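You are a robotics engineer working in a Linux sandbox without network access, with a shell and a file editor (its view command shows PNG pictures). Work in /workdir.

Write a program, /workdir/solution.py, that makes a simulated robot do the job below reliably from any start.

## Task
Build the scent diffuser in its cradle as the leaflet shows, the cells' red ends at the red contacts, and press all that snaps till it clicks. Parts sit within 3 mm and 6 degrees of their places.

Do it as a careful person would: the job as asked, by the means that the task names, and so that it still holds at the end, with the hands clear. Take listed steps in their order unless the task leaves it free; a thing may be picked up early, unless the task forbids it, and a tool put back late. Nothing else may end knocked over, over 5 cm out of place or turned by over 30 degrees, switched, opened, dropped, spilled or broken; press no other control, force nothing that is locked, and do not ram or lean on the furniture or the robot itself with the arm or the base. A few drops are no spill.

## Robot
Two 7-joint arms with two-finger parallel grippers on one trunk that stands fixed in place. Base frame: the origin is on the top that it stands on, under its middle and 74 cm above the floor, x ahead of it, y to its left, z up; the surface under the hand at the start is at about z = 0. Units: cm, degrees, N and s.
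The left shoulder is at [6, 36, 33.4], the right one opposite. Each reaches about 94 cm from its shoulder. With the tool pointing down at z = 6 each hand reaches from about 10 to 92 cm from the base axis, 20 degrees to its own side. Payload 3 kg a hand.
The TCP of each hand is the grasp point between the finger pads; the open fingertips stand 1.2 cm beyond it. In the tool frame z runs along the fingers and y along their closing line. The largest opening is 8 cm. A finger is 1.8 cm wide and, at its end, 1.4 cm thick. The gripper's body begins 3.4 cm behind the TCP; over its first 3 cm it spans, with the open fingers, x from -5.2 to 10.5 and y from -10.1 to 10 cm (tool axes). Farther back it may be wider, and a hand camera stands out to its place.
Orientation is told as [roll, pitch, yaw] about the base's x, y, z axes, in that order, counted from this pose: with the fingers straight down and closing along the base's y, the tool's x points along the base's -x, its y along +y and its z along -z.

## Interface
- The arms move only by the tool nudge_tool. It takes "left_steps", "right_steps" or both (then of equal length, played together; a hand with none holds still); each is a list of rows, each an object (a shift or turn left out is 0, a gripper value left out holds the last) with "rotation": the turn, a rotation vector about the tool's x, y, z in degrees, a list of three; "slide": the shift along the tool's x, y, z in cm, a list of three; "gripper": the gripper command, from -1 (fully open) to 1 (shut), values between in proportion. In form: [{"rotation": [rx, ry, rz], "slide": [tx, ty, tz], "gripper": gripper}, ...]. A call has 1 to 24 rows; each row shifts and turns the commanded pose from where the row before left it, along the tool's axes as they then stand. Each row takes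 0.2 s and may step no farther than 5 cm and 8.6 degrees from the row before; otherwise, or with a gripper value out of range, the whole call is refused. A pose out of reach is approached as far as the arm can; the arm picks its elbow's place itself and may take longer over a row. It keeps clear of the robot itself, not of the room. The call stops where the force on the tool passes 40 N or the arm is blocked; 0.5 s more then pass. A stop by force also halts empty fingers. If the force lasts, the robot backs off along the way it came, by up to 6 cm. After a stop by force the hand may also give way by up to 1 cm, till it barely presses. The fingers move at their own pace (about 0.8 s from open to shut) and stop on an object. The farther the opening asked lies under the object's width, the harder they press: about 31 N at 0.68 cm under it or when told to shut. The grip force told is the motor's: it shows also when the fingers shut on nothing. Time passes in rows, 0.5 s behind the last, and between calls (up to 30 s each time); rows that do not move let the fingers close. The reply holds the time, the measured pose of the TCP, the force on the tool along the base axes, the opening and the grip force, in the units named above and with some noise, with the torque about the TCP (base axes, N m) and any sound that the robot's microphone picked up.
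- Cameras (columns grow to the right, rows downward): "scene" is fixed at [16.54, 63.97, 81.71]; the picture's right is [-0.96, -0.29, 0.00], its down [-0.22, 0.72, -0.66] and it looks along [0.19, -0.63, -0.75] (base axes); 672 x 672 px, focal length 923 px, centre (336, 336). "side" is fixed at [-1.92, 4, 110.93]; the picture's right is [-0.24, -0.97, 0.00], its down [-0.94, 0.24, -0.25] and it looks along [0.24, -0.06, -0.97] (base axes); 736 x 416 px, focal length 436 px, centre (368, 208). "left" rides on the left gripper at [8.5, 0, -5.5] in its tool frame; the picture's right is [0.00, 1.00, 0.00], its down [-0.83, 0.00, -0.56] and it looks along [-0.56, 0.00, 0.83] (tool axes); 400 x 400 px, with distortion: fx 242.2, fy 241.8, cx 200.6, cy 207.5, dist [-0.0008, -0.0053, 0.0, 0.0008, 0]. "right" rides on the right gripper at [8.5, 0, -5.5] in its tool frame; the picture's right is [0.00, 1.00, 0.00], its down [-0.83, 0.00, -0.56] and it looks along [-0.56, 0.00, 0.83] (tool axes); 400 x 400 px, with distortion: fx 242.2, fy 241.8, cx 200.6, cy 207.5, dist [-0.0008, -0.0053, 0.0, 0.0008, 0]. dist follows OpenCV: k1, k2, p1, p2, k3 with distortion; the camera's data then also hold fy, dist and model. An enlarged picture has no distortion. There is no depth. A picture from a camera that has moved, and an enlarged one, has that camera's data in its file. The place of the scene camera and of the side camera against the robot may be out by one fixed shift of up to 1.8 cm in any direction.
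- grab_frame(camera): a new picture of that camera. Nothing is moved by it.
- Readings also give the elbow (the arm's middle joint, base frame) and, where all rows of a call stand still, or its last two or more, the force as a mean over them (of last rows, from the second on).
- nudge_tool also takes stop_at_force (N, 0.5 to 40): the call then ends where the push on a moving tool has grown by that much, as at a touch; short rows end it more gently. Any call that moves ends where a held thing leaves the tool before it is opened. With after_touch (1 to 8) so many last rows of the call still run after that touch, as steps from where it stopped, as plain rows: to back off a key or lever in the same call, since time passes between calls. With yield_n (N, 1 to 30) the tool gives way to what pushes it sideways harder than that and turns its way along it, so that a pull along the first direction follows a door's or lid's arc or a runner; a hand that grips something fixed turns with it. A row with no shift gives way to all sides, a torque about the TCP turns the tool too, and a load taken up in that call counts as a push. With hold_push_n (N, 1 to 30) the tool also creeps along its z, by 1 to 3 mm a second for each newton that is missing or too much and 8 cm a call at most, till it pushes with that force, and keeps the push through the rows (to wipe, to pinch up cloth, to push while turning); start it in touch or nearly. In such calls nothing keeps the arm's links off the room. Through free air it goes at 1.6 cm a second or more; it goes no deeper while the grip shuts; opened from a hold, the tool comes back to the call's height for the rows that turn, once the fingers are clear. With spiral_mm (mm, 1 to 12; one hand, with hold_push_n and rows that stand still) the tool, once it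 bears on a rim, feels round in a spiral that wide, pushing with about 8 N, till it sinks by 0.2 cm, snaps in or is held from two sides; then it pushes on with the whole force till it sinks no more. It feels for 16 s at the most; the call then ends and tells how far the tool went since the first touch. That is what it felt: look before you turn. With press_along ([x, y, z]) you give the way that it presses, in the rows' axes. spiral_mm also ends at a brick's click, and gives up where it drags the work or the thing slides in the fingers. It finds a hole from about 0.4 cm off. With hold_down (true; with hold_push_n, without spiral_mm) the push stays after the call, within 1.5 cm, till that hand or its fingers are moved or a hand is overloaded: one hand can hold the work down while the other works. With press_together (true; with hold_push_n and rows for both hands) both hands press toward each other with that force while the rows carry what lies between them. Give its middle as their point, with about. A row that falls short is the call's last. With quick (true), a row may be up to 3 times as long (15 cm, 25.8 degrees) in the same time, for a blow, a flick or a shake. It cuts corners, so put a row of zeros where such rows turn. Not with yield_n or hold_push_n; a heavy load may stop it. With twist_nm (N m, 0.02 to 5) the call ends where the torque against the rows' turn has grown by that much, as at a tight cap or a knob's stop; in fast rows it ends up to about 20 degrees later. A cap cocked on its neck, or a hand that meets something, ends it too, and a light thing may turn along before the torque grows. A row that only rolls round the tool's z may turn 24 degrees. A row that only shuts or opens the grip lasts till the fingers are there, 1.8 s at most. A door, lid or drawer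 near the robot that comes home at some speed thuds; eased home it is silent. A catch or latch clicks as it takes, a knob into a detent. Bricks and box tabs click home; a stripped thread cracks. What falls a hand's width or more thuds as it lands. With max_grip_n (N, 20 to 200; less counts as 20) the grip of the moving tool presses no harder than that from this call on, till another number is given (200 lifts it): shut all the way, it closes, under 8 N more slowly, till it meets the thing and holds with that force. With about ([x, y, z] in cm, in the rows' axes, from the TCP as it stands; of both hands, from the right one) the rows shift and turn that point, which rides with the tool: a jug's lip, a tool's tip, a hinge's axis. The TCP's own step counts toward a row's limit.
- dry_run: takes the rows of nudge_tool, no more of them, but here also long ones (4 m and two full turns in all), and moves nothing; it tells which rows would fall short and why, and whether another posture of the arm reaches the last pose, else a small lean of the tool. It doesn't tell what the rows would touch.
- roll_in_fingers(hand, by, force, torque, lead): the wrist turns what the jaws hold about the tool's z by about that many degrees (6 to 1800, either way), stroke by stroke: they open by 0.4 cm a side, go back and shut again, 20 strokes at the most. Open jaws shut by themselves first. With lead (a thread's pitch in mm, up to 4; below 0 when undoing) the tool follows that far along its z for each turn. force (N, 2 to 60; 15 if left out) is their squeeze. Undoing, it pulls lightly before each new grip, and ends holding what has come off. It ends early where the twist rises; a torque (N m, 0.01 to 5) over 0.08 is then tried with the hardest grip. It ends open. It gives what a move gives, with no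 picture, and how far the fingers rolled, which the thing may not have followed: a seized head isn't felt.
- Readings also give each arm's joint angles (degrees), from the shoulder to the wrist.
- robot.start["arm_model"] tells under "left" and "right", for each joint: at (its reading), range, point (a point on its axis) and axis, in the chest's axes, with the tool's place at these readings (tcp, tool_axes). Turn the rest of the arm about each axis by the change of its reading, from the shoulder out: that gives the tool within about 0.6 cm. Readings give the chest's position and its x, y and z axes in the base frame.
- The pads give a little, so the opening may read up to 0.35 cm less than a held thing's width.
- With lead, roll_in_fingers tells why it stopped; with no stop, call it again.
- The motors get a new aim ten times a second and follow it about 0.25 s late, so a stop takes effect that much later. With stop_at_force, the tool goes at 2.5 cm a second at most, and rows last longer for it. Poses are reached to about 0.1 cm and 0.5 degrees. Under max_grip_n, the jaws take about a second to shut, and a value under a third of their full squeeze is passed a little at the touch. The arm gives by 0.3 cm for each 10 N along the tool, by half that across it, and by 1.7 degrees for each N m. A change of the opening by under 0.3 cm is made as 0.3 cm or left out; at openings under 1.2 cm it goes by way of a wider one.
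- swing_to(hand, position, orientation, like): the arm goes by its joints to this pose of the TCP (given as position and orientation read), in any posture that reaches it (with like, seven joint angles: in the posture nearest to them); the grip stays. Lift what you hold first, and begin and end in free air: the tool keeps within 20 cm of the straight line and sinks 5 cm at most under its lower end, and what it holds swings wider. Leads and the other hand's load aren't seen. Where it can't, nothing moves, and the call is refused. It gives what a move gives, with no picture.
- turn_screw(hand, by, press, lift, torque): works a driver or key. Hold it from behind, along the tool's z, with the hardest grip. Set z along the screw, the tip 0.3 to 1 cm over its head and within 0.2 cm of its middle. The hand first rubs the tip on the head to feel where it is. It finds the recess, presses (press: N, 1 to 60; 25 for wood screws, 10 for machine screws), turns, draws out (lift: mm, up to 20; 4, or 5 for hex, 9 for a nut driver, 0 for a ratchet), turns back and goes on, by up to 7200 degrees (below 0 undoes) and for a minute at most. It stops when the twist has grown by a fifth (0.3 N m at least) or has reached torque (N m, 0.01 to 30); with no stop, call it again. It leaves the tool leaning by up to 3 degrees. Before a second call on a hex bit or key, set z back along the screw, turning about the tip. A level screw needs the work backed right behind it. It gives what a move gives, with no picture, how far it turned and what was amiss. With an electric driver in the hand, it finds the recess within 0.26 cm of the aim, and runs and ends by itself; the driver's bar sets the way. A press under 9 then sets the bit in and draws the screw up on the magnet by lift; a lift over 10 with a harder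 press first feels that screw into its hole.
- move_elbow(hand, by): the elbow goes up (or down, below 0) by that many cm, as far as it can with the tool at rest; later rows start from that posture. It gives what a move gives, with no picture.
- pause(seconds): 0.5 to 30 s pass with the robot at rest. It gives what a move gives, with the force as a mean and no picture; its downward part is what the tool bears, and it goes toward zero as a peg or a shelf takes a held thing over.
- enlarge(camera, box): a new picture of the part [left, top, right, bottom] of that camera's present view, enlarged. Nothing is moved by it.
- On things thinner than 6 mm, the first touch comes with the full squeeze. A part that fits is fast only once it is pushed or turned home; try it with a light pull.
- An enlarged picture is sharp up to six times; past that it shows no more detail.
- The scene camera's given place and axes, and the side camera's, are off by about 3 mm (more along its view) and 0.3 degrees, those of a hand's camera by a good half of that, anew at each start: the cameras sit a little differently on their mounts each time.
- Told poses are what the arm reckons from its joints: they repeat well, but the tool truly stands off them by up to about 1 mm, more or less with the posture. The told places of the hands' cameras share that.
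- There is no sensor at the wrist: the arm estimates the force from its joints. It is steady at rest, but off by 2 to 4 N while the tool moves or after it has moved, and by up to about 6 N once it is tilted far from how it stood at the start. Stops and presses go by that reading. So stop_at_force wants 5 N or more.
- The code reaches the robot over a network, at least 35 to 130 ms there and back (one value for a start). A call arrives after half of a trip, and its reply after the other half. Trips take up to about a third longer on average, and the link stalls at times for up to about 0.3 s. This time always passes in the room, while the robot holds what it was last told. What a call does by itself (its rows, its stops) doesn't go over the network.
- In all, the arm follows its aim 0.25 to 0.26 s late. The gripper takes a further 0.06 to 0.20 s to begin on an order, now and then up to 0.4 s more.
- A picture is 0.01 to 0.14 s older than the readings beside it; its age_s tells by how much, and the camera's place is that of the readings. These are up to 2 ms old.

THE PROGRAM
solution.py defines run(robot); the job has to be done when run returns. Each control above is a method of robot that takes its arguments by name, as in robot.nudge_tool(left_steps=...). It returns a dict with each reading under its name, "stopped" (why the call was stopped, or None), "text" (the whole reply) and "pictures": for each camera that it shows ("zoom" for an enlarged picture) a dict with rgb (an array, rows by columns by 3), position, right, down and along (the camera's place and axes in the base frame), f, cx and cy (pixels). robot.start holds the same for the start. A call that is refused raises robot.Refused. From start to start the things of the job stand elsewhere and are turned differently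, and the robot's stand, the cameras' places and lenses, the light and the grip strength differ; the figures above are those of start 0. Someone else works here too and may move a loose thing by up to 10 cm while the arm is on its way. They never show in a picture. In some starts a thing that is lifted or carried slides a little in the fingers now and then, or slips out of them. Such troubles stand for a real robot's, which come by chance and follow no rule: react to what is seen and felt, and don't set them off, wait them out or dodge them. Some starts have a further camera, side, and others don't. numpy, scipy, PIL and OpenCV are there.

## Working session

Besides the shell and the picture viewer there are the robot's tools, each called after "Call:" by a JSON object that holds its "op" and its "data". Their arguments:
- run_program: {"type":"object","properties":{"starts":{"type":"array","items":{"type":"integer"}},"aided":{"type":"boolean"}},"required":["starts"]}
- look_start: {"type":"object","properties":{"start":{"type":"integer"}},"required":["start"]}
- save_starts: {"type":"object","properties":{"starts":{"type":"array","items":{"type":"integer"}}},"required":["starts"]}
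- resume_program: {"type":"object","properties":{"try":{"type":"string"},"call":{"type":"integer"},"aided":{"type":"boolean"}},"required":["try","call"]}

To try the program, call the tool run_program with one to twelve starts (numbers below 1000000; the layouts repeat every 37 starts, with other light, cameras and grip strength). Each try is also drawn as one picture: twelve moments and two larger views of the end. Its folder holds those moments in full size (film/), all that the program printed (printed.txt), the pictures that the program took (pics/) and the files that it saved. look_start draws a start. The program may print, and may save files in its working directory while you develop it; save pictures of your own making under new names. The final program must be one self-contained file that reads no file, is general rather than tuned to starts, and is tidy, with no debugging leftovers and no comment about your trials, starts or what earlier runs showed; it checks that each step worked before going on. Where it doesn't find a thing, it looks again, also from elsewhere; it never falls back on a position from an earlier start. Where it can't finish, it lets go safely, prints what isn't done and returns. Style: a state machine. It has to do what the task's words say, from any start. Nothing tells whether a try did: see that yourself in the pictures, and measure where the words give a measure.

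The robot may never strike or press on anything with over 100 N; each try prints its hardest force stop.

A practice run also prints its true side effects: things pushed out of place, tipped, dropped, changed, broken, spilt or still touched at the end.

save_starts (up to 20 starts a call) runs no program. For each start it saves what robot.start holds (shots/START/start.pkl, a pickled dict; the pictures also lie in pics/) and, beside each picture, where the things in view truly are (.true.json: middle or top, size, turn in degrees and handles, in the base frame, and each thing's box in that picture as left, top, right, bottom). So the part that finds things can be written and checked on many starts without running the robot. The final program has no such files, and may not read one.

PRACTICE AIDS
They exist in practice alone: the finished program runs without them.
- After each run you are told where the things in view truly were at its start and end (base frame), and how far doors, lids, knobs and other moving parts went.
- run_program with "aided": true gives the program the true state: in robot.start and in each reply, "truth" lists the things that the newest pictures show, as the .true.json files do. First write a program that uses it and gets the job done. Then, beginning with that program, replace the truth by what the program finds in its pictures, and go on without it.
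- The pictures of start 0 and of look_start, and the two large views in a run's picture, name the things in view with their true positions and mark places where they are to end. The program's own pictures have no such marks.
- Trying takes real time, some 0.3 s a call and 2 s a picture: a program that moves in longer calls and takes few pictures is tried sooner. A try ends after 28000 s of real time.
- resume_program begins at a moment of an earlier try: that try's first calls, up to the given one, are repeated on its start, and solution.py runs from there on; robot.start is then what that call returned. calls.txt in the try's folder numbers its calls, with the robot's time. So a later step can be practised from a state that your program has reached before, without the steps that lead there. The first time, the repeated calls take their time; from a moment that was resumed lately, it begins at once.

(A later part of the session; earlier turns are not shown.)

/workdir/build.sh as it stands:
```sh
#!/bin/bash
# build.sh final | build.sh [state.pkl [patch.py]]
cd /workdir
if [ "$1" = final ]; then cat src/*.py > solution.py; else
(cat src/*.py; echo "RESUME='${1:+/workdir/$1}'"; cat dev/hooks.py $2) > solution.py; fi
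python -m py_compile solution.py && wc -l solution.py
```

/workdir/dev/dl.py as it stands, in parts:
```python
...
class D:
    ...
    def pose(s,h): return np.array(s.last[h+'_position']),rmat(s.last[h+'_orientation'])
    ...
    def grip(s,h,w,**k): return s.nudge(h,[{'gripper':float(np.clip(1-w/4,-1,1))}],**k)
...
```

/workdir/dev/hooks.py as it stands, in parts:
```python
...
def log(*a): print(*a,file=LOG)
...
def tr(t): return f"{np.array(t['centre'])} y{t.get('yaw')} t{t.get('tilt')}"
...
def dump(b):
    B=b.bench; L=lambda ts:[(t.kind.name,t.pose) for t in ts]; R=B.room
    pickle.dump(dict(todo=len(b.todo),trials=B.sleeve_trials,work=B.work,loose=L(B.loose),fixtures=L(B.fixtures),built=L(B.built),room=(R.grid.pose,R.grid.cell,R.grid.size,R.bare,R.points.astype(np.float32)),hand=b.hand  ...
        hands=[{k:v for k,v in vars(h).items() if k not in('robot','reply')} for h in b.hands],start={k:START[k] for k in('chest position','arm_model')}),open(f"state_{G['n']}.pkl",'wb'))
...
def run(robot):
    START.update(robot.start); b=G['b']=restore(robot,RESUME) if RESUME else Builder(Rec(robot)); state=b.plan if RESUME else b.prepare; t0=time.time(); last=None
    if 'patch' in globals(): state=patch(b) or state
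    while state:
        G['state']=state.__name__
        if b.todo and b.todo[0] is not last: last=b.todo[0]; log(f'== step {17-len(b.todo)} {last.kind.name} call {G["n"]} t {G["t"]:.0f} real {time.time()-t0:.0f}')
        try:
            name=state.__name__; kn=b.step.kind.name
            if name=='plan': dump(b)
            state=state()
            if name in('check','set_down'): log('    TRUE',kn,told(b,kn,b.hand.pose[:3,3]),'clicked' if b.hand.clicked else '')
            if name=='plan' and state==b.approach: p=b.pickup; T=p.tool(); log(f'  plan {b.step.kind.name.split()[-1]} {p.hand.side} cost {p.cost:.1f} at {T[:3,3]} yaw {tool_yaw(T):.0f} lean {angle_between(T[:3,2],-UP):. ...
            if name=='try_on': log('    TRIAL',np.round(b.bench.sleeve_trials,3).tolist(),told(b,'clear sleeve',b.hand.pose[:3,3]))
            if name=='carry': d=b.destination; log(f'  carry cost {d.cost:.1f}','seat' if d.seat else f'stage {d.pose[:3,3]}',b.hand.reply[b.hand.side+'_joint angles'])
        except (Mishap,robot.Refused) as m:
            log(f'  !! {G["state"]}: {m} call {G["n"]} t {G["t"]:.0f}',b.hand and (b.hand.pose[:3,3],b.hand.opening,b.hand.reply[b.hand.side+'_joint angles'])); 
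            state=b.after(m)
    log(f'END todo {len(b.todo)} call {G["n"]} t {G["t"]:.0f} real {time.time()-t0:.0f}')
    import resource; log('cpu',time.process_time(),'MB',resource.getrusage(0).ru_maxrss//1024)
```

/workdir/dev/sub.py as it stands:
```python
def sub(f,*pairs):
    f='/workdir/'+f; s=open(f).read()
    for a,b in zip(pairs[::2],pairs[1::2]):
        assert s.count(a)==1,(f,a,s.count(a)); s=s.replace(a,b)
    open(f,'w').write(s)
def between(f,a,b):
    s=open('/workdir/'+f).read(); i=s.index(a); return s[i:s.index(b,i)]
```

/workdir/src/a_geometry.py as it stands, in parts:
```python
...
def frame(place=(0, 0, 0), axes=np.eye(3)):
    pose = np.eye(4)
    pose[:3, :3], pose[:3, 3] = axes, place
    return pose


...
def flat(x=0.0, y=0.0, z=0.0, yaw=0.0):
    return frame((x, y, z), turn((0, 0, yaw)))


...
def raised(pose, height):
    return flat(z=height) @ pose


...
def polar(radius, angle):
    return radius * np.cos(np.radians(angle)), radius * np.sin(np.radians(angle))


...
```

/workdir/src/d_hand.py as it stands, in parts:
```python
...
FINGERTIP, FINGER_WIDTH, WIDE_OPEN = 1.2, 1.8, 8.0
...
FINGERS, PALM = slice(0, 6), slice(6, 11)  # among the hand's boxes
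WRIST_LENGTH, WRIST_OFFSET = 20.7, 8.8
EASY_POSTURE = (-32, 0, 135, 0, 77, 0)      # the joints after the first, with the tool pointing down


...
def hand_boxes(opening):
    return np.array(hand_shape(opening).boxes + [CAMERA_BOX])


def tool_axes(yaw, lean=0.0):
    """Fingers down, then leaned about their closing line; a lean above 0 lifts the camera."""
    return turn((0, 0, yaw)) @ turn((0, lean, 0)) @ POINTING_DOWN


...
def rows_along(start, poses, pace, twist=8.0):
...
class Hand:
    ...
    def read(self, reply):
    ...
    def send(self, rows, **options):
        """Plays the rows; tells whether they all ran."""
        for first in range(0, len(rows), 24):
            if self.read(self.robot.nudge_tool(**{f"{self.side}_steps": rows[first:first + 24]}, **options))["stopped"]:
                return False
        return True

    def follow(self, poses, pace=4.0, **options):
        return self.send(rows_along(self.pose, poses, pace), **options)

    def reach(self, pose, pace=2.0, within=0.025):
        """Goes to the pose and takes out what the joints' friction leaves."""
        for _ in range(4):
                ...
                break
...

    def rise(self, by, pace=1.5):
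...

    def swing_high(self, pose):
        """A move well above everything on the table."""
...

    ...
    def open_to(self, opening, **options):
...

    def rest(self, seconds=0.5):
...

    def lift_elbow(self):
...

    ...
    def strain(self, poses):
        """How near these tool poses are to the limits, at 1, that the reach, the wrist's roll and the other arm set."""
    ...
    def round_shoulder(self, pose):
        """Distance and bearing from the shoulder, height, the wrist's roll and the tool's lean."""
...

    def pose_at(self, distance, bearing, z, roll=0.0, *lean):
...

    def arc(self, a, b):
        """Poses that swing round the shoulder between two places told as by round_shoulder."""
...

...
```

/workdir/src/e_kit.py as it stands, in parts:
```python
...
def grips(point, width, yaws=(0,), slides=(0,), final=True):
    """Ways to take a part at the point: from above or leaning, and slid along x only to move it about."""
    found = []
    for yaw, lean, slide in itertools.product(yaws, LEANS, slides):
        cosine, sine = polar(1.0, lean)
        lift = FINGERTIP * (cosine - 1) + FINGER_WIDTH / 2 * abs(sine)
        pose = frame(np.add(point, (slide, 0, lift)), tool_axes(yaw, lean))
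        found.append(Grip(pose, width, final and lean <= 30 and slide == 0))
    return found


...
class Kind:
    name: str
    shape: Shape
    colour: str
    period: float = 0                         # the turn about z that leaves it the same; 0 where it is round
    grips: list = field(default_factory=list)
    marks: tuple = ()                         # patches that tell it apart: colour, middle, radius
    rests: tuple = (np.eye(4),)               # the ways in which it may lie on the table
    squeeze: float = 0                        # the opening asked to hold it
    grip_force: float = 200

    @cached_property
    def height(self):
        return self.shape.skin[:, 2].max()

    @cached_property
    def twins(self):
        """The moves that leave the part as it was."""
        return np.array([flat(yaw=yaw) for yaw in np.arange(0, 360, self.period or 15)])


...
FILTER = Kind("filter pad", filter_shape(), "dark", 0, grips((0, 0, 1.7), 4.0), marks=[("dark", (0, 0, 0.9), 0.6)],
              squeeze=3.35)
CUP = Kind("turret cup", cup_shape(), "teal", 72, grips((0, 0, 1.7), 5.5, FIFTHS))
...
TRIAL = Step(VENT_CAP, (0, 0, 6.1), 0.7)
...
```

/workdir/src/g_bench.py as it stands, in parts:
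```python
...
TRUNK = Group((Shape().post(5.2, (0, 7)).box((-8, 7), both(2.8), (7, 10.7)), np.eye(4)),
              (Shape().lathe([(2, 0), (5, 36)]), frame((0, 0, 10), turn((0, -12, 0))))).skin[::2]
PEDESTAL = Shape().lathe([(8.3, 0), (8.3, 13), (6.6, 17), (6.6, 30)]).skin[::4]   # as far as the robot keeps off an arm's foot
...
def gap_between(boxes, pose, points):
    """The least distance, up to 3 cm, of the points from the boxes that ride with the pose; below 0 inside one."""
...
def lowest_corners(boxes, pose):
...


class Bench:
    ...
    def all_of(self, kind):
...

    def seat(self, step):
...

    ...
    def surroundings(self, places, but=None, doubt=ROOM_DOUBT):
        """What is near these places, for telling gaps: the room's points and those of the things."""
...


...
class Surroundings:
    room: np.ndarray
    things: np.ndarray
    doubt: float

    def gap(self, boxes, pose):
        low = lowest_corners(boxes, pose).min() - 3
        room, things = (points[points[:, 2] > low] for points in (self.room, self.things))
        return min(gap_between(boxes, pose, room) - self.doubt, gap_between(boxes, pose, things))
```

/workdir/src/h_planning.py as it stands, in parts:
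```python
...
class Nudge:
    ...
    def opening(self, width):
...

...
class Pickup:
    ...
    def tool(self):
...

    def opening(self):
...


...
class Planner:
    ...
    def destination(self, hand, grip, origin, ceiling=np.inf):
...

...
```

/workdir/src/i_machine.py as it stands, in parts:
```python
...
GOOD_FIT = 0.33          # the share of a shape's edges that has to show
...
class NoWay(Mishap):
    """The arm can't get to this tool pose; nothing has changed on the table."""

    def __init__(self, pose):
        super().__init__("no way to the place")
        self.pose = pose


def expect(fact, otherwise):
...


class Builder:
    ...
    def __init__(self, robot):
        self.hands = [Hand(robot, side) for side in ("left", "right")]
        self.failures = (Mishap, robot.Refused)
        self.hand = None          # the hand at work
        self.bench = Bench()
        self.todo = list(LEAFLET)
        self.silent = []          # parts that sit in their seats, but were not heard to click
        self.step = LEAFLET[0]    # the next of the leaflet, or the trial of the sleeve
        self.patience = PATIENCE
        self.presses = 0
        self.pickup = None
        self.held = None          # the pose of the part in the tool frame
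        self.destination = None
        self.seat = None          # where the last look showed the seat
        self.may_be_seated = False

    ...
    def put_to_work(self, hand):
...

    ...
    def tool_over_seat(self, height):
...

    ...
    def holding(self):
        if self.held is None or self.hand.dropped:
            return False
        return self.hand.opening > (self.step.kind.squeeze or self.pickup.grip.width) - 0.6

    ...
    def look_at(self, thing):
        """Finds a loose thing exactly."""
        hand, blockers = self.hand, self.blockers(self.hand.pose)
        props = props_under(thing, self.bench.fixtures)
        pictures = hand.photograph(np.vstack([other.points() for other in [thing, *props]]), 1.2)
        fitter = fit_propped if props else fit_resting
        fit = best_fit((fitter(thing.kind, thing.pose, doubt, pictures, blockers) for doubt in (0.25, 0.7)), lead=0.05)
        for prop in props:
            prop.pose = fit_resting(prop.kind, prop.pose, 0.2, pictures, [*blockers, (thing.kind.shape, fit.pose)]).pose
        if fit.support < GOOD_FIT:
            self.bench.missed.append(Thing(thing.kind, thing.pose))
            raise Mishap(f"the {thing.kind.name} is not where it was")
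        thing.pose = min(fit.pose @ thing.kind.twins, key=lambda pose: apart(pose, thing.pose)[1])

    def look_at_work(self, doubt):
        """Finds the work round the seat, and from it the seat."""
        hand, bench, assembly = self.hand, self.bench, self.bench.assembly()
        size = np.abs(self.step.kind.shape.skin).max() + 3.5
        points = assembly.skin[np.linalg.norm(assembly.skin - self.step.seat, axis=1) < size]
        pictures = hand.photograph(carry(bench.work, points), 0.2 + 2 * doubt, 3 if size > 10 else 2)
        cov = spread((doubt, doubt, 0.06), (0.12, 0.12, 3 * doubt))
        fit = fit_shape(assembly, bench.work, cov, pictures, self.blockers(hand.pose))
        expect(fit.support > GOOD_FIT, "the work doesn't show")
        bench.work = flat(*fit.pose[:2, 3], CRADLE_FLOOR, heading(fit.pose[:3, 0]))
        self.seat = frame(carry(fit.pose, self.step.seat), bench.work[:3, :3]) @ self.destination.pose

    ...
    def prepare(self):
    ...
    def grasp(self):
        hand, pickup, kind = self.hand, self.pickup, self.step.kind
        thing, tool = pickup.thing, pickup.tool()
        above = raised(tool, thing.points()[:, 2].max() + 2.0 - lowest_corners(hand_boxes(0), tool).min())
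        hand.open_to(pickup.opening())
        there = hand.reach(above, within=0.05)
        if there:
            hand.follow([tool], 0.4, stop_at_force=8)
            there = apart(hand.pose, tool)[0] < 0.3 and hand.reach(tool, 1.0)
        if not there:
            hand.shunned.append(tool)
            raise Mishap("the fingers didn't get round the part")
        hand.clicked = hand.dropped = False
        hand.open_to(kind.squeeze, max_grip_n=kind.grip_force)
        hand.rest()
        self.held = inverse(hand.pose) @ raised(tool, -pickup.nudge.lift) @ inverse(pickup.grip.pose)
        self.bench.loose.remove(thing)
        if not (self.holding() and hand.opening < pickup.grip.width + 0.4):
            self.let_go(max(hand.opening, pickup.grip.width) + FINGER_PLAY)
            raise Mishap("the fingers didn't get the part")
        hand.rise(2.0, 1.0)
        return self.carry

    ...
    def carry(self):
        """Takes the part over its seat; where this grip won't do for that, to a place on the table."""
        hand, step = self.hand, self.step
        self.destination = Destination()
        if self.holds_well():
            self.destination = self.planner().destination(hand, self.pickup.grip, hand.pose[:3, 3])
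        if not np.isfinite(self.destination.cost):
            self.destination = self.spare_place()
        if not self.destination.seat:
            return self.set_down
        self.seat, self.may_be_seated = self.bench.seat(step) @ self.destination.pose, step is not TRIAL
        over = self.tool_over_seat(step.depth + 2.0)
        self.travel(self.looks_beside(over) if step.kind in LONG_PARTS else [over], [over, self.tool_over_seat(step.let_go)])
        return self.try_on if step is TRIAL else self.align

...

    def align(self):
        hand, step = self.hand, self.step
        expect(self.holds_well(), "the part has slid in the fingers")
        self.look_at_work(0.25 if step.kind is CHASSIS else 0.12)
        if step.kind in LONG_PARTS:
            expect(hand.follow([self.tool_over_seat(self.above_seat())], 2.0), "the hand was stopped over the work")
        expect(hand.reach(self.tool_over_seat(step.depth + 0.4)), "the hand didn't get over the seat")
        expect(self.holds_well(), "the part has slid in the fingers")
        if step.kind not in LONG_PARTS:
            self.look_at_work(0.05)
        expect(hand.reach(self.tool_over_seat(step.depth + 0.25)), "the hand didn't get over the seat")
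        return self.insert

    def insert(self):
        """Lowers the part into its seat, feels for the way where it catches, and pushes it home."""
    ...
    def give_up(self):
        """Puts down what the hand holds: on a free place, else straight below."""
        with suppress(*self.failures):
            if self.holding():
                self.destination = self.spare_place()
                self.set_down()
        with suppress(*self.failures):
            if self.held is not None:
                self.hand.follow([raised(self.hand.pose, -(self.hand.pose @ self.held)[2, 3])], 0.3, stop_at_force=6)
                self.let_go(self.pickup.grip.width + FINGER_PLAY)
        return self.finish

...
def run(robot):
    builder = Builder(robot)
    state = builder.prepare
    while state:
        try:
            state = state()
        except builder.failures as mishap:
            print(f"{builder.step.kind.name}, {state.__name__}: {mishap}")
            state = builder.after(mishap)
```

```bash
cd /workdir && cat > dev/p_pad.py <<'EOF'
def patch(b):
    s=[s for s in b.todo if s.kind is FILTER][0]; b.todo.remove(s); b.todo.insert(0,s)
    TR=[('plain',3.35),('plain',3.35),('rows',3.35),('rows',3.35),('rows',3.0),('plain',3.0),('plain',2.6),('rows',2.6),('soft',0)]
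    def st(tag):
        h=b.hand; r=h.reply; T=G.get('truth',{}).get('filter pad')
        log('    PAD',tag,'w',h.opening,'gf',r[h.side+'_grasp_force'],'z %.2f'%h.pose[2,3],r['stopped'],T and tr(T[0]),T and T[0].get('size'))
    def grasp():
        hand,pickup=b.hand,b.pickup
        if not TR: return None
        mode,sq=TR.pop(0); tool=pickup.tool(); log('  EXP',mode,sq)
        hand.open_to(pickup.opening()); hand.reach(raised(tool,2.5),within=.05); hand.follow([tool],.4,stop_at_force=8); hand.reach(tool,1.0); st('at')
        if mode=='plain': hand.open_to(sq,max_grip_n=200)
        elif mode=='soft': hand.open_to(0,max_grip_n=20)
        else: hand.send([{"gripper":float(1-2*w/8)} for w in np.linspace(4.4,sq,4)]+[{}]*2,max_grip_n=200)
        st('closed'); 
        if len(TR)==8: log(hand.reply['text'][:1500])
        for k in range(2): hand.rest(); st('rest')
        hand.rise(2.0,1.0); st('risen'); hand.rest(); st('rest'); hand.rise(1.0,1.0); st('risen')
        hand.follow([raised(tool,.1)],.5); st('down'); hand.open_to(5.5); st('open'); hand.rise(4); hand.open_to(8); st('up')
        return b.approach
    b.grasp=grasp
EOF
./build.sh "" dev/p_pad.py
```

```text
2119 solution.py
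```

Call:
{"op": "run_program", "data": {"starts": [63,39,68], "aided": true}}

```text
start 63: the program ran to its end; ended at 268 s after 258 calls; force stops 0; side effects: none; picture: runs/032_start63/film.png
truly, at the start (base frame, cm): diffuser chassis middle [17.7, -18.0, 1.6], turned -33.0 degrees; small fan middle [49.8, -48.3, 0.5], turned -134.0 degrees; circuit board middle [46.0, -7.4, 1.4], turned -144.0 degrees; filter pad middle [31.4, -54.1, 0.5], turned 22.0 degrees; scented tube bundle middle [50.2, -63.6, 3.4], turned 84.0 degrees; fan retainer middle [36.4, -16.7, 0.5], turned -152.0 degrees; fan retainer middle [42.8, -35.3, 0.5], turned -72.0 degrees; battery cell middle [33.9, -10.7, 0.7], turned 111.0 degrees; battery cell middle [55.8, -7.6, 0.7], turned 88.0 degrees; diffuser cover middle [16.8, -57.5, 1.7], turned -57.0 degrees; battery hatch middle [25.9, -4.8, 0.8], turned 126.0 degrees; speed knob middle [20.1, -28.8, 0.8], turned -53.0 degrees; green key cap middle [47.1, -68.5, 0.6], turned 132.0 degrees; red key cap middle [51.5, -54.5, 0.6], turned -130.0 degrees; turret cup middle [42.6, -75.9, 1.7], turned -20.0 degrees; clear sleeve middle [40.4, -29.6, 2.8], turned -83.0 degrees
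truly, at the end (base frame, cm): diffuser chassis middle [17.7, -18.0, 1.6], turned -33.0 degrees; small fan middle [49.8, -48.3, 0.5], turned -134.0 degrees; circuit board middle [46.0, -7.4, 1.4], turned -144.0 degrees; filter pad middle [31.5, -54.0, 0.5], turned 26.0 degrees; scented tube bundle middle [50.2, -63.6, 3.4], turned 84.0 degrees; fan retainer middle [36.4, -16.7, 0.5], turned -152.0 degrees; fan retainer middle [42.8, -35.3, 0.5], turned -72.0 degrees; battery cell middle [33.9, -10.7, 0.7], turned 111.0 degrees; battery cell middle [55.8, -7.6, 0.7], turned 88.0 degrees; diffuser cover middle [16.8, -57.5, 1.7], turned -57.0 degrees; battery hatch middle [25.9, -4.8, 0.8], turned 126.0 degrees; speed knob middle [20.1, -28.8, 0.8], turned -53.0 degrees; green key cap middle [47.1, -68.5, 0.6], turned 132.0 degrees; red key cap middle [51.5, -54.5, 0.6], turned -130.0 degrees; turret cup middle [42.6, -75.9, 1.7], turned -20.0 degrees; clear sleeve middle [40.4, -29.6, 2.8], turned -83.0 degrees

start 39: the program ran to its end; ended at 272 s after 291 calls; force stops 0; side effects: none; picture: runs/032_start39/film.png
truly, at the start (base frame, cm): diffuser chassis middle [32.4, 31.6, 1.6], turned -98.0 degrees; small fan middle [42.1, 5.5, 0.5], turned 0.0 degrees; circuit board middle [41.1, 34.3, 1.4], turned 114.0 degrees; filter pad middle [29.6, -11.4, 0.5], turned 29.0 degrees; scented tube bundle middle [31.4, -25.4, 3.4], turned 108.0 degrees; fan retainer middle [34.9, 0.3, 0.5], turned 117.0 degrees; fan retainer middle [32.3, 10.1, 0.5], turned -18.0 degrees; battery cell middle [42.2, -2.7, 0.7], turned 62.0 degrees; battery cell middle [46.8, 12.6, 0.7], turned -122.0 degrees; diffuser cover middle [14.0, 4.1, 1.7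], turned -84.0 degrees; battery hatch middle [3.6, 15.4, 0.8], turned 5.0 degrees; speed knob middle [11.2, -15.2, 0.8], turned 25.0 degrees; green key cap middle [31.1, 3.2, 0.6], turned 3.0 degrees; red key cap middle [19.7, -16.4, 0.6], turned 5.0 degrees; turret cup middle [20.5, -34.4, 1.7], turned -90.0 degrees; clear sleeve middle [42.6, -13.3, 2.8], turned 109.0 degrees
truly, at the end (base frame, cm): diffuser chassis middle [32.4, 31.6, 1.6], turned -98.0 degrees; small fan middle [42.1, 5.5, 0.5], turned 0.0 degrees; circuit board middle [41.1, 34.3, 1.4], turned 114.0 degrees; filter pad middle [29.6, -11.3, 0.5], turned 34.0 degrees; scented tube bundle middle [31.4, -25.4, 3.4], turned 108.0 degrees; fan retainer middle [34.9, 0.3, 0.5], turned 117.0 degrees; fan retainer middle [32.3, 10.1, 0.5], turned -18.0 degrees; battery cell middle [42.2, -2.7, 0.7], turned 62.0 degrees; battery cell middle [46.8, 12.6, 0.7], turned -122.0 degrees; diffuser cover middle [14.0, 4.1, 1.7], turned -84.0 degrees; battery hatch middle [3.6, 15.4, 0.8], turned 5.0 degrees; speed knob middle [11.2, -15.2, 0.8], turned 25.0 degrees; green key cap middle [31.1, 3.2, 0.6], turned 3.0 degrees; red key cap middle [19.7, -16.4, 0.6], turned 5.0 degrees; turret cup middle [20.5, -34.4, 1.7], turned -90.0 degrees; clear sleeve middle [42.6, -13.3, 2.8], turned 109.0 degrees

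start 68: the program ran to its end; ended at 288 s after 297 calls; force stops 0; side effects: none; picture: runs/032_start68/film.png
truly, at the start (base frame, cm): diffuser chassis middle [27.7, 34.0, 1.6], turned -74.0 degrees; small fan middle [21.9, 13.8, 0.5], turned 125.0 degrees; circuit board middle [39.5, 47.9, 1.4], turned -51.0 degrees; filter pad middle [38.4, 15.9, 0.5], turned 110.0 degrees; scented tube bundle middle [28.7, -28.3, 3.4], turned 55.0 degrees; fan retainer middle [36.7, 20.8, 0.5], turned -20.0 degrees; fan retainer middle [43.9, 30.2, 0.5], turned 44.0 degrees; battery cell middle [38.2, 27.3, 0.7], turned -48.0 degrees; battery cell middle [45.7, 40.2, 0.7], turned -93.0 degrees; diffuser cover middle [11.0, -15.9, 1.7], turned -57.0 degrees; battery hatch middle [58.4, 37.5, 0.8], turned -113.0 degrees; speed knob middle [45.6, 34.1, 0.8], turned -95.0 degrees; green key cap middle [41.9, 2.3, 0.6], turned -162.0 degrees; red key cap middle [43.7, 10.3, 0.6], turned -34.0 degrees; turret cup middle [50.0, -20.5, 1.7], turned 175.0 degrees; clear sleeve middle [40.6, -27.2, 2.8], turned -139.0 degrees
truly, at the end (base frame, cm): diffuser chassis middle [27.7, 34.0, 1.6], turned -74.0 degrees; small fan middle [21.9, 13.8, 0.5], turned 125.0 degrees; circuit board middle [39.5, 47.9, 1.4], turned -51.0 degrees; filter pad middle [38.5, 16.7, 0.5], turned 116.0 degrees; scented tube bundle middle [28.7, -28.3, 3.4], turned 55.0 degrees; fan retainer middle [36.7, 20.8, 0.5], turned -20.0 degrees; fan retainer middle [43.9, 30.2, 0.5], turned 44.0 degrees; battery cell middle [38.2, 27.3, 0.7], turned -48.0 degrees; battery cell middle [45.7, 40.2, 0.7], turned -93.0 degrees; diffuser cover middle [11.0, -15.9, 1.7], turned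 -57.0 degrees; battery hatch middle [58.4, 37.5, 0.8], turned -113.0 degrees; speed knob middle [45.6, 34.1, 0.8], turned -95.0 degrees; green key cap middle [41.9, 2.3, 0.6], turned -162.0 degrees; red key cap middle [43.7, 10.3, 0.6], turned -34.0 degrees; turret cup middle [50.0, -20.5, 1.7], turned 175.0 degrees; clear sleeve middle [40.6, -27.2, 2.8], turned -139.0 degrees
```

```bash
cd /workdir && for s in 63 39 68; do echo "## $s"; grep -E "EXP|PAD (closed|rest|risen)|!!" runs/032_start$s/log.txt | cut -c1-150 | sed 's/row 1 (\(right\|left\) hand): the held thing//' | awk '/EXP/{print;k=0;next}{k++; if(k==1||k==3||k==4||k==6)print}' ; done | cut -c1-130
```

```text
## 63
  EXP plain 3.35
    PAD closed w 3.26 gf 5.4 z 1.90 stopped in  left the tool; the commanded pose is now the measured one [ 31.3 -54
    PAD rest w 3.26 gf 5.2 z 1.90 None [ 31.3 -54.    0.5] y26.0 t0 [4.0, 4.0, 0.9]
    PAD risen w 3.26 gf 5.0 z 3.94 None [ 31.3 -54.    2.5] y26.0 t0 [4.0, 4.0, 0.9]
    PAD risen w 3.26 gf 5.3 z 4.95 None [ 31.3 -54.    3.5] y26.0 t0 [4.0, 4.0, 0.9]
  EXP plain 3.35
    PAD closed w 3.24 gf 3.2 z 1.93 stopped in  left the tool; the commanded pose is now the measured one [ 31.2 -53
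    PAD rest w 3.43 gf 4.2 z 1.93 None [ 31.2 -53.9   0.5] y26.0 t0 [4.0, 4.0, 0.9]
    PAD risen w 3.43 gf 4.0 z 3.93 None [ 31.1 -53.9   2.4] y26.0 t0 [4.0, 4.0, 0.9]
    PAD risen w 3.43 gf 3.7 z 4.95 None [ 31.1 -53.9   3.5] y26.0 t0 [4.0, 4.0, 0.9]
  EXP rows 3.35
    PAD closed w 3.26 gf 5.1 z 1.91 stopped in row 6 (right hand): the held thing left the tool; the commanded pose is now the mea
    PAD rest w 3.29 gf 5.3 z 1.91 None [ 31.3 -53.9   0.5] y26.0 t0 [4.0, 4.0, 0.9]
    PAD risen w 3.29 gf 5.2 z 3.95 None [ 31.2 -53.9   2.5] y26.0 t0 [4.0, 4.0, 0.9]
    PAD risen w 3.29 gf 4.6 z 4.95 None [ 31.3 -53.9   3.5] y26.0 t0 [4.0, 4.0, 0.9]
  EXP rows 3.35
    PAD closed w 2.83 gf 16.5 z 1.82 stopped in row 6 (right hand): the held thing left the tool; the commanded pose is now the me
    PAD rest w 3.41 gf 3.3 z 1.82 None [ 31.2 -54.    0.5] y26.0 t0 [4.0, 4.0, 0.9]
    PAD risen w 3.41 gf 3.6 z 3.77 None [ 31.2 -53.9   2.4] y26.0 t0 [4.0, 4.0, 0.9]
    PAD risen w 3.41 gf 3.7 z 4.84 None [ 31.2 -53.9   3.5] y26.0 t0 [4.0, 4.0, 0.9]
  EXP rows 3.0
    PAD closed w 2.69 gf 24.4 z 1.91 stopped in row 6 (right hand): the held thing left the tool; the commanded pose is now the me
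    PAD rest w 3.12 gf 7.8 z 1.91 None [ 31.3 -54.    0.5] y26.0 t0 [4.0, 4.0, 0.9]
    PAD risen w 3.12 gf 8.2 z 3.89 None [ 31.3 -54.    2.4] y26.0 t0 [4.0, 4.0, 0.9]
    PAD risen w 3.12 gf 7.8 z 4.92 None [ 31.3 -53.9   3.5] y26.0 t0 [4.0, 4.0, 0.9]
  EXP plain 3.0
    PAD closed w 3.12 gf 7.7 z 1.86 None [ 31.4 -54.    0.5] y27.0 t0 [4.0, 4.0, 0.9]
    PAD rest w 3.12 gf 7.7 z 1.86 None [ 31.4 -54.    0.5] y27.0 t0 [4.0, 4.0, 0.9]
    PAD risen w 3.12 gf 7.9 z 3.85 None [ 31.2 -54.    2.4] y27.0 t0 [4.0, 4.0, 0.9]
    PAD risen w 3.12 gf 7.8 z 4.94 None [ 31.4 -53.9   3.5] y27.0 t0 [4.0, 4.0, 0.9]
  EXP plain 2.6
    PAD closed w 2.93 gf 12.4 z 1.87 None [ 31.4 -53.9   0.5] y26.0 t0 [4.0, 4.0, 0.9]
    PAD rest w 2.86 gf 15.3 z 1.87 None [ 31.4 -53.9   0.5] y26.0 t0 [4.0, 4.0, 0.9]
    PAD risen w 2.86 gf 15.3 z 3.81 None [ 31.4 -53.9   2.4] y27.0 t0 [4.0, 4.0, 0.9]
    PAD risen w 2.86 gf 15.6 z 4.85 None [ 31.4 -53.9   3.4] y26.0 t0 [4.0, 4.0, 0.9]
  EXP rows 2.6
    PAD closed w 2.88 gf 14.4 z 1.88 None [ 31.4 -54.    0.5] y26.0 t0 [4.0, 4.0, 0.9]
    PAD rest w 2.88 gf 14.1 z 1.88 None [ 31.4 -54.    0.5] y26.0 t0 [4.0, 4.0, 0.9]
    PAD risen w 2.88 gf 14.5 z 3.85 None [ 31.4 -54.    2.4] y26.0 t0 [4.0, 4.0, 0.9]
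    PAD risen w 2.88 gf 15.1 z 4.88 None [ 31.4 -53.9   3.4] y26.0 t0 [4.0, 4.0, 0.9]
  EXP soft 0
    PAD closed w 2.86 gf 15.5 z 1.87 None [ 31.5 -54.1   0.5] y27.0 t1 [4.0, 4.0, 0.9]
    PAD rest w 2.81 gf 17.4 z 1.87 None [ 31.5 -54.1   0.5] y27.0 t1 [4.0, 4.0, 0.9]
    PAD risen w 2.81 gf 17.5 z 3.81 None [ 31.4 -54.1   2.5] y27.0 t1 [4.0, 4.0, 0.9]
    PAD risen w 2.81 gf 17.4 z 4.80 None [ 31.4 -54.1   3.4] y27.0 t1 [4.0, 4.0, 0.9]
## 39
  EXP plain 3.35
    PAD closed w 3.28 gf 4.9 z 1.66 stopped in  left the tool; the commanded pose is now the measured one [ 29.5 -11.
    PAD rest w 3.28 gf 5.5 z 1.66 None [ 29.5 -11.2   0.5] y36.0 t0 [4.0, 4.0, 0.9]
    PAD risen w 3.28 gf 4.9 z 3.66 None [ 29.5 -11.2   2.5] y36.0 t0 [4.0, 4.0, 0.9]
    PAD risen w 3.28 gf 5.5 z 4.65 None [ 29.5 -11.2   3.5] y36.0 t0 [4.0, 4.0, 0.9]
  EXP plain 3.35
    PAD closed w 3.42 gf 2.8 z 1.64 stopped in  left the tool; the commanded pose is now the measured one [ 29.4 -11.
    PAD rest w 3.42 gf 3.1 z 1.64 None [ 29.4 -11.3   0.5] y36.0 t0 [4.0, 4.0, 0.9]
    PAD risen w 3.42 gf 3.6 z 3.63 None [ 29.4 -11.2   2.4] y36.0 t0 [4.0, 4.0, 0.9]
    PAD risen w 3.42 gf 3.8 z 4.66 None [ 29.4 -11.3   3.4] y36.0 t0 [4.0, 4.0, 0.9]
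  EXP rows 3.35
    PAD closed w 2.81 gf 15.8 z 1.75 stopped in row 6 (left hand): the held thing left the tool; the commanded pose is now the mea
    PAD rest w 3.46 gf 3.4 z 1.74 None [ 29.4 -11.2   0.5] y36.0 t0 [4.0, 4.0, 0.9]
    PAD risen w 3.46 gf 3.3 z 3.75 None [ 29.3 -11.2   2.5] y36.0 t0 [4.0, 4.0, 0.9]
    PAD risen w 3.46 gf 3.0 z 4.72 None [ 29.4 -11.2   3.4] y36.0 t0 [4.0, 4.0, 0.9]
  EXP rows 3.35
    PAD closed w 3.31 gf 0.1 z 1.67 stopped in row 6 (left hand): the held thing left the tool; the commanded pose is now the meas
    PAD rest w 3.42 gf 3.2 z 1.67 None [ 29.5 -11.3   0.5] y34.0 t0 [4.0, 4.0, 0.9]
    PAD risen w 3.42 gf 3.2 z 3.62 None [ 29.4 -11.2   2.4] y34.0 t0 [4.0, 4.0, 0.9]
    PAD risen w 3.42 gf 3.1 z 4.66 None [ 29.4 -11.2   3.5] y34.0 t0 [4.0, 4.0, 0.9]
  EXP rows 3.0
    PAD closed w 2.66 gf 23.3 z 1.76 stopped in row 6 (left hand): the held thing left the tool; the commanded pose is now the mea
    PAD rest w 3.17 gf 7.0 z 1.76 None [ 29.5 -11.2   0.5] y34.0 t0 [4.0, 4.0, 0.9]
    PAD risen w 3.17 gf 6.1 z 3.78 None [ 29.4 -11.2   2.5] y34.0 t0 [4.0, 4.0, 0.9]
    PAD risen w 3.17 gf 6.7 z 4.80 None [ 29.5 -11.2   3.5] y34.0 t0 [4.0, 4.0, 0.9]
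  EXP plain 3.0
    PAD closed w 3.17 gf 6.3 z 1.74 None [ 29.5 -11.2   0.5] y34.0 t0 [4.0, 4.0, 0.9]
    PAD rest w 3.17 gf 7.5 z 1.74 None [ 29.5 -11.2   0.5] y34.0 t0 [4.0, 4.0, 0.9]
    PAD risen w 3.17 gf 6.9 z 3.71 None [ 29.5 -11.2   2.4] y34.0 t0 [4.0, 4.0, 0.9]
    PAD risen w 3.17 gf 6.2 z 4.75 None [ 29.5 -11.1   3.5] y34.0 t0 [4.0, 4.0, 0.9]
  EXP plain 2.6
    PAD closed w 2.84 gf 13.9 z 1.70 None [ 29.5 -11.3   0.5] y34.0 t0 [4.0, 4.0, 0.9]
    PAD rest w 2.84 gf 13.5 z 1.70 None [ 29.5 -11.3   0.5] y34.0 t0 [4.0, 4.0, 0.9]
    PAD risen w 2.84 gf 13.8 z 3.70 None [ 29.5 -11.2   2.4] y34.0 t0 [4.0, 4.0, 0.9]
    PAD risen w 2.84 gf 13.9 z 4.71 None [ 29.5 -11.3   3.4] y34.0 t0 [4.0, 4.0, 0.9]
  EXP rows 2.6
    PAD closed w 2.84 gf 13.8 z 1.72 None [ 29.5 -11.3   0.5] y34.0 t0 [4.0, 4.0, 0.9]
    PAD rest w 2.84 gf 14.3 z 1.72 None [ 29.5 -11.3   0.5] y34.0 t0 [4.0, 4.0, 0.9]
    PAD risen w 2.84 gf 13.8 z 3.71 None [ 29.5 -11.2   2.4] y34.0 t0 [4.0, 4.0, 0.9]
    PAD risen w 2.84 gf 14.3 z 4.73 None [ 29.5 -11.2   3.5] y34.0 t0 [4.0, 4.0, 0.9]
  EXP soft 0
    PAD closed w 3.13 gf 10.3 z 1.67 None [ 29.6 -11.2   0.5] y33.0 t0 [4.0, 4.0, 0.9]
    PAD rest w 2.77 gf 17.4 z 1.67 None [ 29.6 -11.2   0.5] y33.0 t0 [4.0, 4.0, 0.9]
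    PAD risen w 2.77 gf 17.0 z 3.64 None [ 29.6 -11.2   2.4] y33.0 t0 [4.0, 4.0, 0.9]
    PAD risen w 2.77 gf 17.7 z 4.71 None [ 29.6 -11.2   3.5] y33.0 t0 [4.0, 4.0, 0.9]
## 68
  EXP plain 3.35
    PAD closed w 2.89 gf 15.0 z 1.60 stopped in  left the tool; the commanded pose is now the measured one [38.2 16.
    PAD rest w 3.44 gf 2.2 z 1.60 None [38.2 16.1  0.5] y118.0 t0 [4.0, 4.0, 0.9]
    PAD risen w 3.44 gf 3.5 z 3.63 None [38.2 16.   2.5] y118.0 t0 [4.0, 4.0, 0.9]
    PAD risen w 3.44 gf 2.3 z 4.63 None [38.2 16.   3.5] y118.0 t0 [4.0, 4.0, 0.9]
  EXP plain 3.35
    PAD closed w 2.89 gf 15.3 z 1.67 stopped in  left the tool; the commanded pose is now the measured one [38.4 16.
    PAD rest w 3.44 gf 1.6 z 1.66 None [38.4 16.3  0.5] y118.0 t0 [4.0, 4.0, 0.9]
    PAD risen w 2.85 gf 14.1 z 3.67 stopped in row 2 (right hand): the held thing left the tool; the commanded pose is now the mea
    PAD risen w 3.37 gf 0.1 z 4.68 None [38.4 16.2  0.5] y116.0 t0 [4.0, 4.0, 0.9]
  EXP rows 3.35
    PAD closed w 3.22 gf 5.3 z 1.62 stopped in row 6 (right hand): the held thing left the tool; the commanded pose is now the mea
    PAD rest w 3.22 gf 5.5 z 1.62 None [38.4 16.3  0.5] y117.0 t0 [4.0, 4.0, 0.9]
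    PAD risen w 3.18 gf 5.3 z 3.64 None [38.3 16.3  2.5] y117.0 t0 [4.0, 4.0, 0.9]
    PAD risen w 3.18 gf 5.2 z 4.57 None [38.4 16.3  3.4] y117.0 t0 [4.0, 4.0, 0.9]
  EXP rows 3.35
    PAD closed w 3.22 gf 5.6 z 1.62 stopped in row 6 (right hand): the held thing left the tool; the commanded pose is now the mea
    PAD rest w 3.22 gf 5.2 z 1.63 None [38.4 16.3  0.5] y116.0 t0 [4.0, 4.0, 0.9]
    PAD risen w 3.22 gf 5.0 z 3.68 None [38.4 16.3  2.5] y116.0 t0 [4.0, 4.0, 0.9]
    PAD risen w 3.22 gf 5.6 z 4.63 None [38.4 16.3  3.5] y116.0 t0 [4.0, 4.0, 0.9]
  EXP rows 3.0
    PAD closed w 2.66 gf 19.4 z 1.66 stopped in row 6 (right hand): the held thing left the tool; the commanded pose is now the me
    PAD rest w 3.11 gf 4.0 z 1.66 None [38.4 16.3  0.5] y116.0 t0 [4.0, 4.0, 0.9]
    PAD risen w 3.11 gf 7.1 z 3.70 None [38.3 16.4  2.5] y116.0 t0 [4.0, 4.0, 0.9]
    PAD risen w 3.11 gf 6.4 z 4.69 None [38.4 16.4  3.5] y116.0 t0 [4.0, 4.0, 0.9]
  EXP plain 3.0
    PAD closed w 3.03 gf 11.0 z 1.64 None [38.4 16.4  0.5] y116.0 t0 [4.0, 4.0, 0.9]
    PAD rest w 3.11 gf 7.1 z 1.64 None [38.4 16.4  0.5] y116.0 t0 [4.0, 4.0, 0.9]
    PAD risen w 3.11 gf 6.8 z 3.62 None [38.4 16.4  2.4] y116.0 t0 [4.0, 4.0, 0.9]
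    PAD risen w 3.11 gf 6.8 z 4.64 None [38.3 16.4  3.4] y116.0 t0 [4.0, 4.0, 0.9]
  EXP plain 2.6
    PAD closed w 2.89 gf 11.3 z 1.68 None [38.5 16.5  0.5] y116.0 t0 [4.0, 4.0, 0.9]
    PAD rest w 2.81 gf 13.4 z 1.68 None [38.5 16.5  0.5] y116.0 t0 [4.0, 4.0, 0.9]
    PAD risen w 2.81 gf 13.5 z 3.64 None [38.5 16.5  2.4] y116.0 t0 [4.0, 4.0, 0.9]
    PAD risen w 2.81 gf 13.2 z 4.59 None [38.5 16.4  3.4] y116.0 t0 [4.0, 4.0, 0.9]
  EXP rows 2.6
    PAD closed w 2.85 gf 13.1 z 1.66 None [38.6 16.6  0.5] y116.0 t0 [4.0, 4.0, 0.9]
    PAD rest w 2.85 gf 13.4 z 1.66 None [38.6 16.6  0.5] y116.0 t0 [4.0, 4.0, 0.9]
    PAD risen w 2.85 gf 12.9 z 3.62 None [38.5 16.6  2.4] y116.0 t0 [4.0, 4.0, 0.9]
    PAD risen w 2.85 gf 12.9 z 4.66 None [38.6 16.6  3.5] y116.0 t0 [4.0, 4.0, 0.9]
  EXP soft 0
    PAD closed w 3.0 gf 12.8 z 1.65 None [38.6 16.8  0.5] y116.0 t0 [4.0, 4.0, 0.9]
    PAD rest w 2.74 gf 16.6 z 1.64 None [38.6 16.8  0.5] y116.0 t0 [4.0, 4.0, 0.9]
    PAD risen w 2.74 gf 16.7 z 3.58 None [38.5 16.7  2.4] y116.0 t0 [4.0, 4.0, 0.9]
    PAD risen w 2.74 gf 16.3 z 4.66 None [38.6 16.8  3.5] y116.0 t0 [4.0, 4.0, 0.9]
```

```bash
cd /workdir/dev && python - <<'EOF'
from sub import *
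sub('src/e_kit.py',
"""    squeeze: float = 0                        # the opening asked to hold it
""","""    squashed: float = 0                       # the width of a soft part in the grip
""",
"              squeeze=3.35)","              squashed=2.8, grip_force=20)",
"final and lean <= 30 and slide == 0","final and -16 <= lean <= 30 and slide == 0")
sub('src/i_machine.py',
"(self.step.kind.squeeze or self.pickup.grip.width) - 0.6","(self.step.kind.squashed or self.pickup.grip.width) - 0.6",
"""        hand.clicked = hand.dropped = False
        hand.open_to(kind.squeeze, max_grip_n=kind.grip_force)
        hand.rest()
""","""        hand.open_to(0, max_grip_n=kind.grip_force)
        hand.rest(1.0 if kind.squashed else 0.5)
        hand.clicked = hand.dropped = False
""",
"""        expect(fit.support > GOOD_FIT, "the work doesn't show")
""","""        if fit.support < GOOD_FIT:
            raise NoWay(self.tool_over_seat(0), "the work doesn't show")
""",
'''    """The arm can't get to this tool pose; nothing has changed on the table."""

    def __init__(self, pose):
        super().__init__("no way to the place")''','''    """The arm can't work at this tool pose; nothing has changed on the table."""

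    def __init__(self, pose, reason="no way to the place"):
        super().__init__(reason)''',
"""        self.seat, self.may_be_seated = self.bench.seat(step) @ self.destination.pose, step is not TRIAL
""","""        self.seat = self.bench.seat(step) @ self.destination.pose
""",
"""    def align(self):
        hand, step = self.hand, self.step
""","""    def align(self):
        hand, step, self.may_be_seated = self.hand, self.step, True
""")
sub('src/d_hand.py',
"""WRIST_LENGTH, WRIST_OFFSET = 20.7, 8.8
""","""WRIST_LENGTH, WRIST_OFFSET = 20.7, 8.8
WRIST_SWEEP = np.array([[(-15, -8, -27), (15, 8, -14.7)], [(-8, -15, -27), (8, 15, -14.7)]])   # at any roll
""")
sub('src/g_bench.py',
"""        return min(gap_between(boxes, pose, room) - self.doubt, gap_between(boxes, pose, things))
""","""        return min(gap_between(boxes, pose, room) - self.doubt, gap_between(boxes, pose, things),
                   gap_between(WRIST_SWEEP, pose, self.tall) - self.doubt)
""",
"""    doubt: float

    def gap""","""    doubt: float

    @cached_property
    def tall(self):
        return self.things[self.things[:, 2] > 4.5][::3]

    def gap""")
EOF
cd /workdir && grep -n "squeeze" src/*.py dev/hooks.py; cat dev/t_plan.py; cat dev/p_probe.py
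```

```text
from t_room import *
def sim(s,make=bench_of):
    b=make(s); at=None; out=[]; t0=time.time(); worst=0
    for main in LEAFLET:
        txt=''; odd=False
        for k in range(9):
            step=TRIAL if main.kind is SLEEVE and b.sleeve_needs_trial() else main
            p=Planner(b,HANDS,step).best_pickup(at)
            if p is None: txt+='NONE'; odd=True; b.loose.remove(b.all_of(main.kind)[0]); d=Destination(0,np.eye(4),True); break
            at=p.hand; b.loose.remove(p.thing); d=Planner(b,HANDS,step).destination(p.hand,p.grip,p.thing.pose[:3,3]); lean=angle_between(p.tool()[:3,2],-UP)
            txt+=('T' if step is TRIAL else '')+f'{p.hand.side[0]}{p.cost:.0f}'+(f'/{lean:.0f}d' if lean>3 else '')+(f'n{p.nudge.aside},{p.nudge.skew},{p.nudge.lift}' if p.nudge.cost() else '')+(f'>{d.cost:.0f}' if d.seat else f'~,')
            odd|=p.cost>4 or p.nudge.cost()>0 or d.seat and d.cost>4
            if d.seat and step is TRIAL: b.loose.append(p.thing); b.note_trial(.11*len(b.sleeve_trials)); txt+=','; continue
            if d.seat: break
            b.loose.append(Thing(step.kind,d.pose))
        else: txt+='LOOP'; odd=True; d=Destination(0,np.eye(4),True); b.loose.remove(b.all_of(main.kind)[0])
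        b.built.append(Thing(main.kind,flat(*main.seat)@d.pose))
        if odd or (main.kind is SLEEVE and k>5): out.append(main.kind.name.split()[-1][:4]+':'+txt)
    return f'{s} ({b.work[0,3]:.0f},{b.work[1,3]:.0f}) {time.time()-t0:.0f}s '+' '.join(out)
if __name__=='__main__':
    from multiprocessing import Pool
    cv2.setNumThreads(1)
    with Pool(2) as P: print('\n'.join(P.map(sim,[int(a) for a in sys.argv[1:]] or STARTS,1)))
def patch(b):
    def probe():
        b.prepare(); L,R=b.hands
        b.swing_high(L,b.parking(L)); L.unwind(b.parking(L)); R.unwind(b.parking(R))
        rng=np.random.default_rng(int(L.robot.start['left_position'][0]*100)); out=[]
        body=np.vstack([TRUNK,*(PEDESTAL+h.shoulder*(1,1,0) for h in b.hands)])
        for h in b.hands:
            hub=h.pose_at(46,-35*h.outward,36); b.swing_high(h,hub); h.lift_elbow(); n=0; t0=time.time()
            while n<700 and time.time()-t0<400:
                T=frame((rng.uniform(-2,34),rng.uniform(-48,58)*h.outward,rng.choice([1.6,2.4,5,6.5,13])),tool_axes(rng.uniform(0,360),rng.choice([-12,0,0,0,10,20,30,45])))
                st=max(h.strain(T),h.strain(raised(T,5)))
                if st>1.08 or gap_between(hand_boxes(5.),T,body)<-1 or lowest_corners(hand_boxes(5.),T)[PALM].min()<.7: continue
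                up=raised(T,7); a=h.round_shoulder(h.pose); c=h.round_shoulder(flat(x=max(0,30-up[0,3]))@up); c[0]=np.clip(c[0],40,60); c[2]=max(c[2],16); d=h.round_shoulder(up); e=d.copy(); e[2]=c[2]
                P=[h.pose,*h.arc(a,c),*h.arc(c,e),up,T]; rows=rows_along(h.pose,P,400,170)
                try: r=h.robot._r.dry_run(**{h.side+'_steps':rows})['text']
                except h.robot.Refused as x: continue
                out.append((h.side,h.shoulder,T,float(st),len(rows),r)); n+=1
            b.swing_high(h,b.parking(h)); h.unwind(b.parking(h))
            pickle.dump(out,open('probe.pkl','wb'))
    return probe
```

```bash
cd /workdir && python - <<'EOF'
import sys; sys.path.insert(0,'dev')
from sub import *
sub('src/i_machine.py',
"""        except builder.failures as mishap:
""","""        except Exception as mishap:
""",
"""        self.failures = (Mishap, robot.Refused)
""","")
s=open('src/i_machine.py').read().replace("suppress(*self.failures)","suppress(Exception)"); open('src/i_machine.py','w').write(s)
sub('dev/hooks.py',"        except (Mishap,robot.Refused) as m:\n","        except Exception as m:\n            if not isinstance(m,(Mishap,robot.Refused)): import traceback; log('  !! CRASH',traceback.format_exc())\n")
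EOF
./build.sh final && cd dev && timeout 570 python t_plan.py 2>&1 | cut -c1-260
```

```text
1976 solution.py
39 (25,4) 39s slee:l0~,r1/46d~,Tr0>0,r1/44d~,r1/46d~,Tr0>0,r0>0
40 (30,-46) 19s cell:r0~,l0/8d>5 hatc:r5/30dn-2,0,0>2
41 (29,-6) 22s 
42 (30,-36) 16s slee:r0~,r1/46d~,Tr0>0,r1/44d~,r1/46d~,Tr0>0,r0/22d>2
43 (30,-16) 26s slee:r0~,r1/46d~,Tr0>0,r1/44d~,r1/46d~,Tr0>0,l0>0
44 (29,-6) 20s 
45 (29,14) 21s 
46 (30,-6) 23s 
47 (30,-26) 38s cap:l7/22dn2,-24,0>2 slee:r0~,r1/46d~,Tr0>0,l1/44d~,l1/46d~,Tr0>0,l0>1
48 (30,-6) 25s cove:l3/30dn0,16,0~,l0>0
49 (30,14) 23s 
50 (30,4) 22s 
51 (30,-6) 22s 
52 (30,-6) 28s slee:r0~,r1/46d~,Tr0>0,r1/44d~,r1/46d~,Tr0>0,r0>0
53 (25,-1) 34s 
54 (29,-6) 29s 
55 (30,4) 22s 
56 (30,-6) 25s slee:r0~,r1/46d~,Tr1/30d>2,r1/44d~,r1/46d~,Tr1/30d>2,r0>0
57 (29,-36) 16s fan:r13/46dn0,-24,0.3~,r0/22d>2
58 (30,14) 27s chas:r4/30dn0,16,0>3 cell:l5/4dn0,0,0~,r0>1 slee:r0~,r2/46d~,Tr0>0,r1/44d~,l1/46d~,Tl0>0,l0>0
59 (30,4) 27s 
60 (30,4) 26s chas:r3/30dn0,-8,0>2 cell:l6/27d~,r0>0
61 (29,4) 23s slee:r2/46dn0,8,0~,Tr0>0,r1/44d~,l1/46d~,Tl0>0,l0>0
62 (30,4) 26s fan:r3/22dn0,24,0>2 slee:r0~,r1/46d~,Tr0>0,r1/44d~,l2/46d~,Tl0>0,l0>0
63 (30,-36) 38s knob:l5/22dn2,0,0>4 slee:r0~,l1/46d~,Tr0>0,r1/44d~,r1/46d~,Tr0>0,r0/22d>2
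64 (25,-1) 35s slee:l0~,r1/46d~,Tr1>0,r1/44d~,r1/46d~,Tr1>0,r0>0
65 (24,9) 102s reta:l2/8dn-2,8,0>2 pad:l3/46dn-1,0,0~,l0>0
66 (30,14) 29s 
67 (25,-1) 25s slee:r0/15d~,r1/46d~,Tr0>0,r1/44d~,r2/54d~,Tr0>0,r0>0
68 (30,9) 20s 
79 (30,-36) 18s slee:r0~,r1/46d~,Tr0>0,r1/44d~,r1/46d~,Tr0>0,r0/22d>2
102 (24,9) 83s reta:l2/8dn-2,8,0>2 pad:l3/46dn-1,0,0~,l0>0
```

```bash
cd /workdir && cat > dev/p_probe2.py <<'EOF'
def patch(b):
    pads=[t for t in b.hands[0].robot.start.get('truth',[]) if t['name']=='filter pad' and np.linalg.norm(np.array(t['centre'][:2])-(13.2,-25.2))<1.5]
    def probe():
        L,R=b.hands; out=[]; pad=b.bench.all_of(FILTER)[0]
        body=np.vstack([TRUNK,*(PEDESTAL+h.shoulder*(1,1,0) for h in b.hands)])
        for h in b.hands:
            b.put_to_work(h); hub=h.pose_at(46,-45*h.outward,36); h.swing_high(hub); h.lift_elbow()
            for yaw in range(0,360,10):
              for lean in (-44,-36,-27,-22,-16,-8,0,8,15,22,30,38,46,54):
                c,s=polar(1.,lean); T=frame(pad.pose[:3,3]+(0,0,1.7+FINGERTIP*(c-1)+.9*abs(s)),tool_axes(yaw,lean))
                st=max(h.strain(T),h.strain(raised(T,5))); gap=gap_between(hand_boxes(4.7),T,body)
                if st>1.2 or gap<-1.5 or lowest_corners(hand_boxes(4.7),T)[PALM].min()<.5: continue
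                up=raised(T,5); a=h.round_shoulder(h.pose); c=h.round_shoulder(flat(x=max(0,30-up[0,3]))@up); c[0]=np.clip(c[0],40,60); c[2]=max(c[2],16); d=h.round_shoulder(up); e=d.copy(); e[2]=c[2]
                P=[h.pose,*h.arc(a,c),*h.arc(c,e),up,T]; rows=rows_along(h.pose,P,400,170)
                try: r=h.robot._r.dry_run(**{h.side+'_steps':rows})['text']
                except h.robot.Refused as x: continue
                out.append((h.side,yaw,lean,T,float(st),gap,b.bench.surroundings([T[:3,3]],pad).gap(hand_boxes(4.7),T),len(rows),r))
            pickle.dump(out,open('probe.pkl','wb'))
    survey=b.survey
    def first():
        b.prepare(); nxt=survey(); b.survey=survey
        F=b.bench.all_of(FILTER)
        return probe if F and np.linalg.norm(F[0].pose[:2,3]-(13.2,-25.2))<1.5 else nxt
    first.__name__='survey'
    return first
EOF
./build.sh "" dev/p_probe2.py
```

```text
2130 solution.py
```

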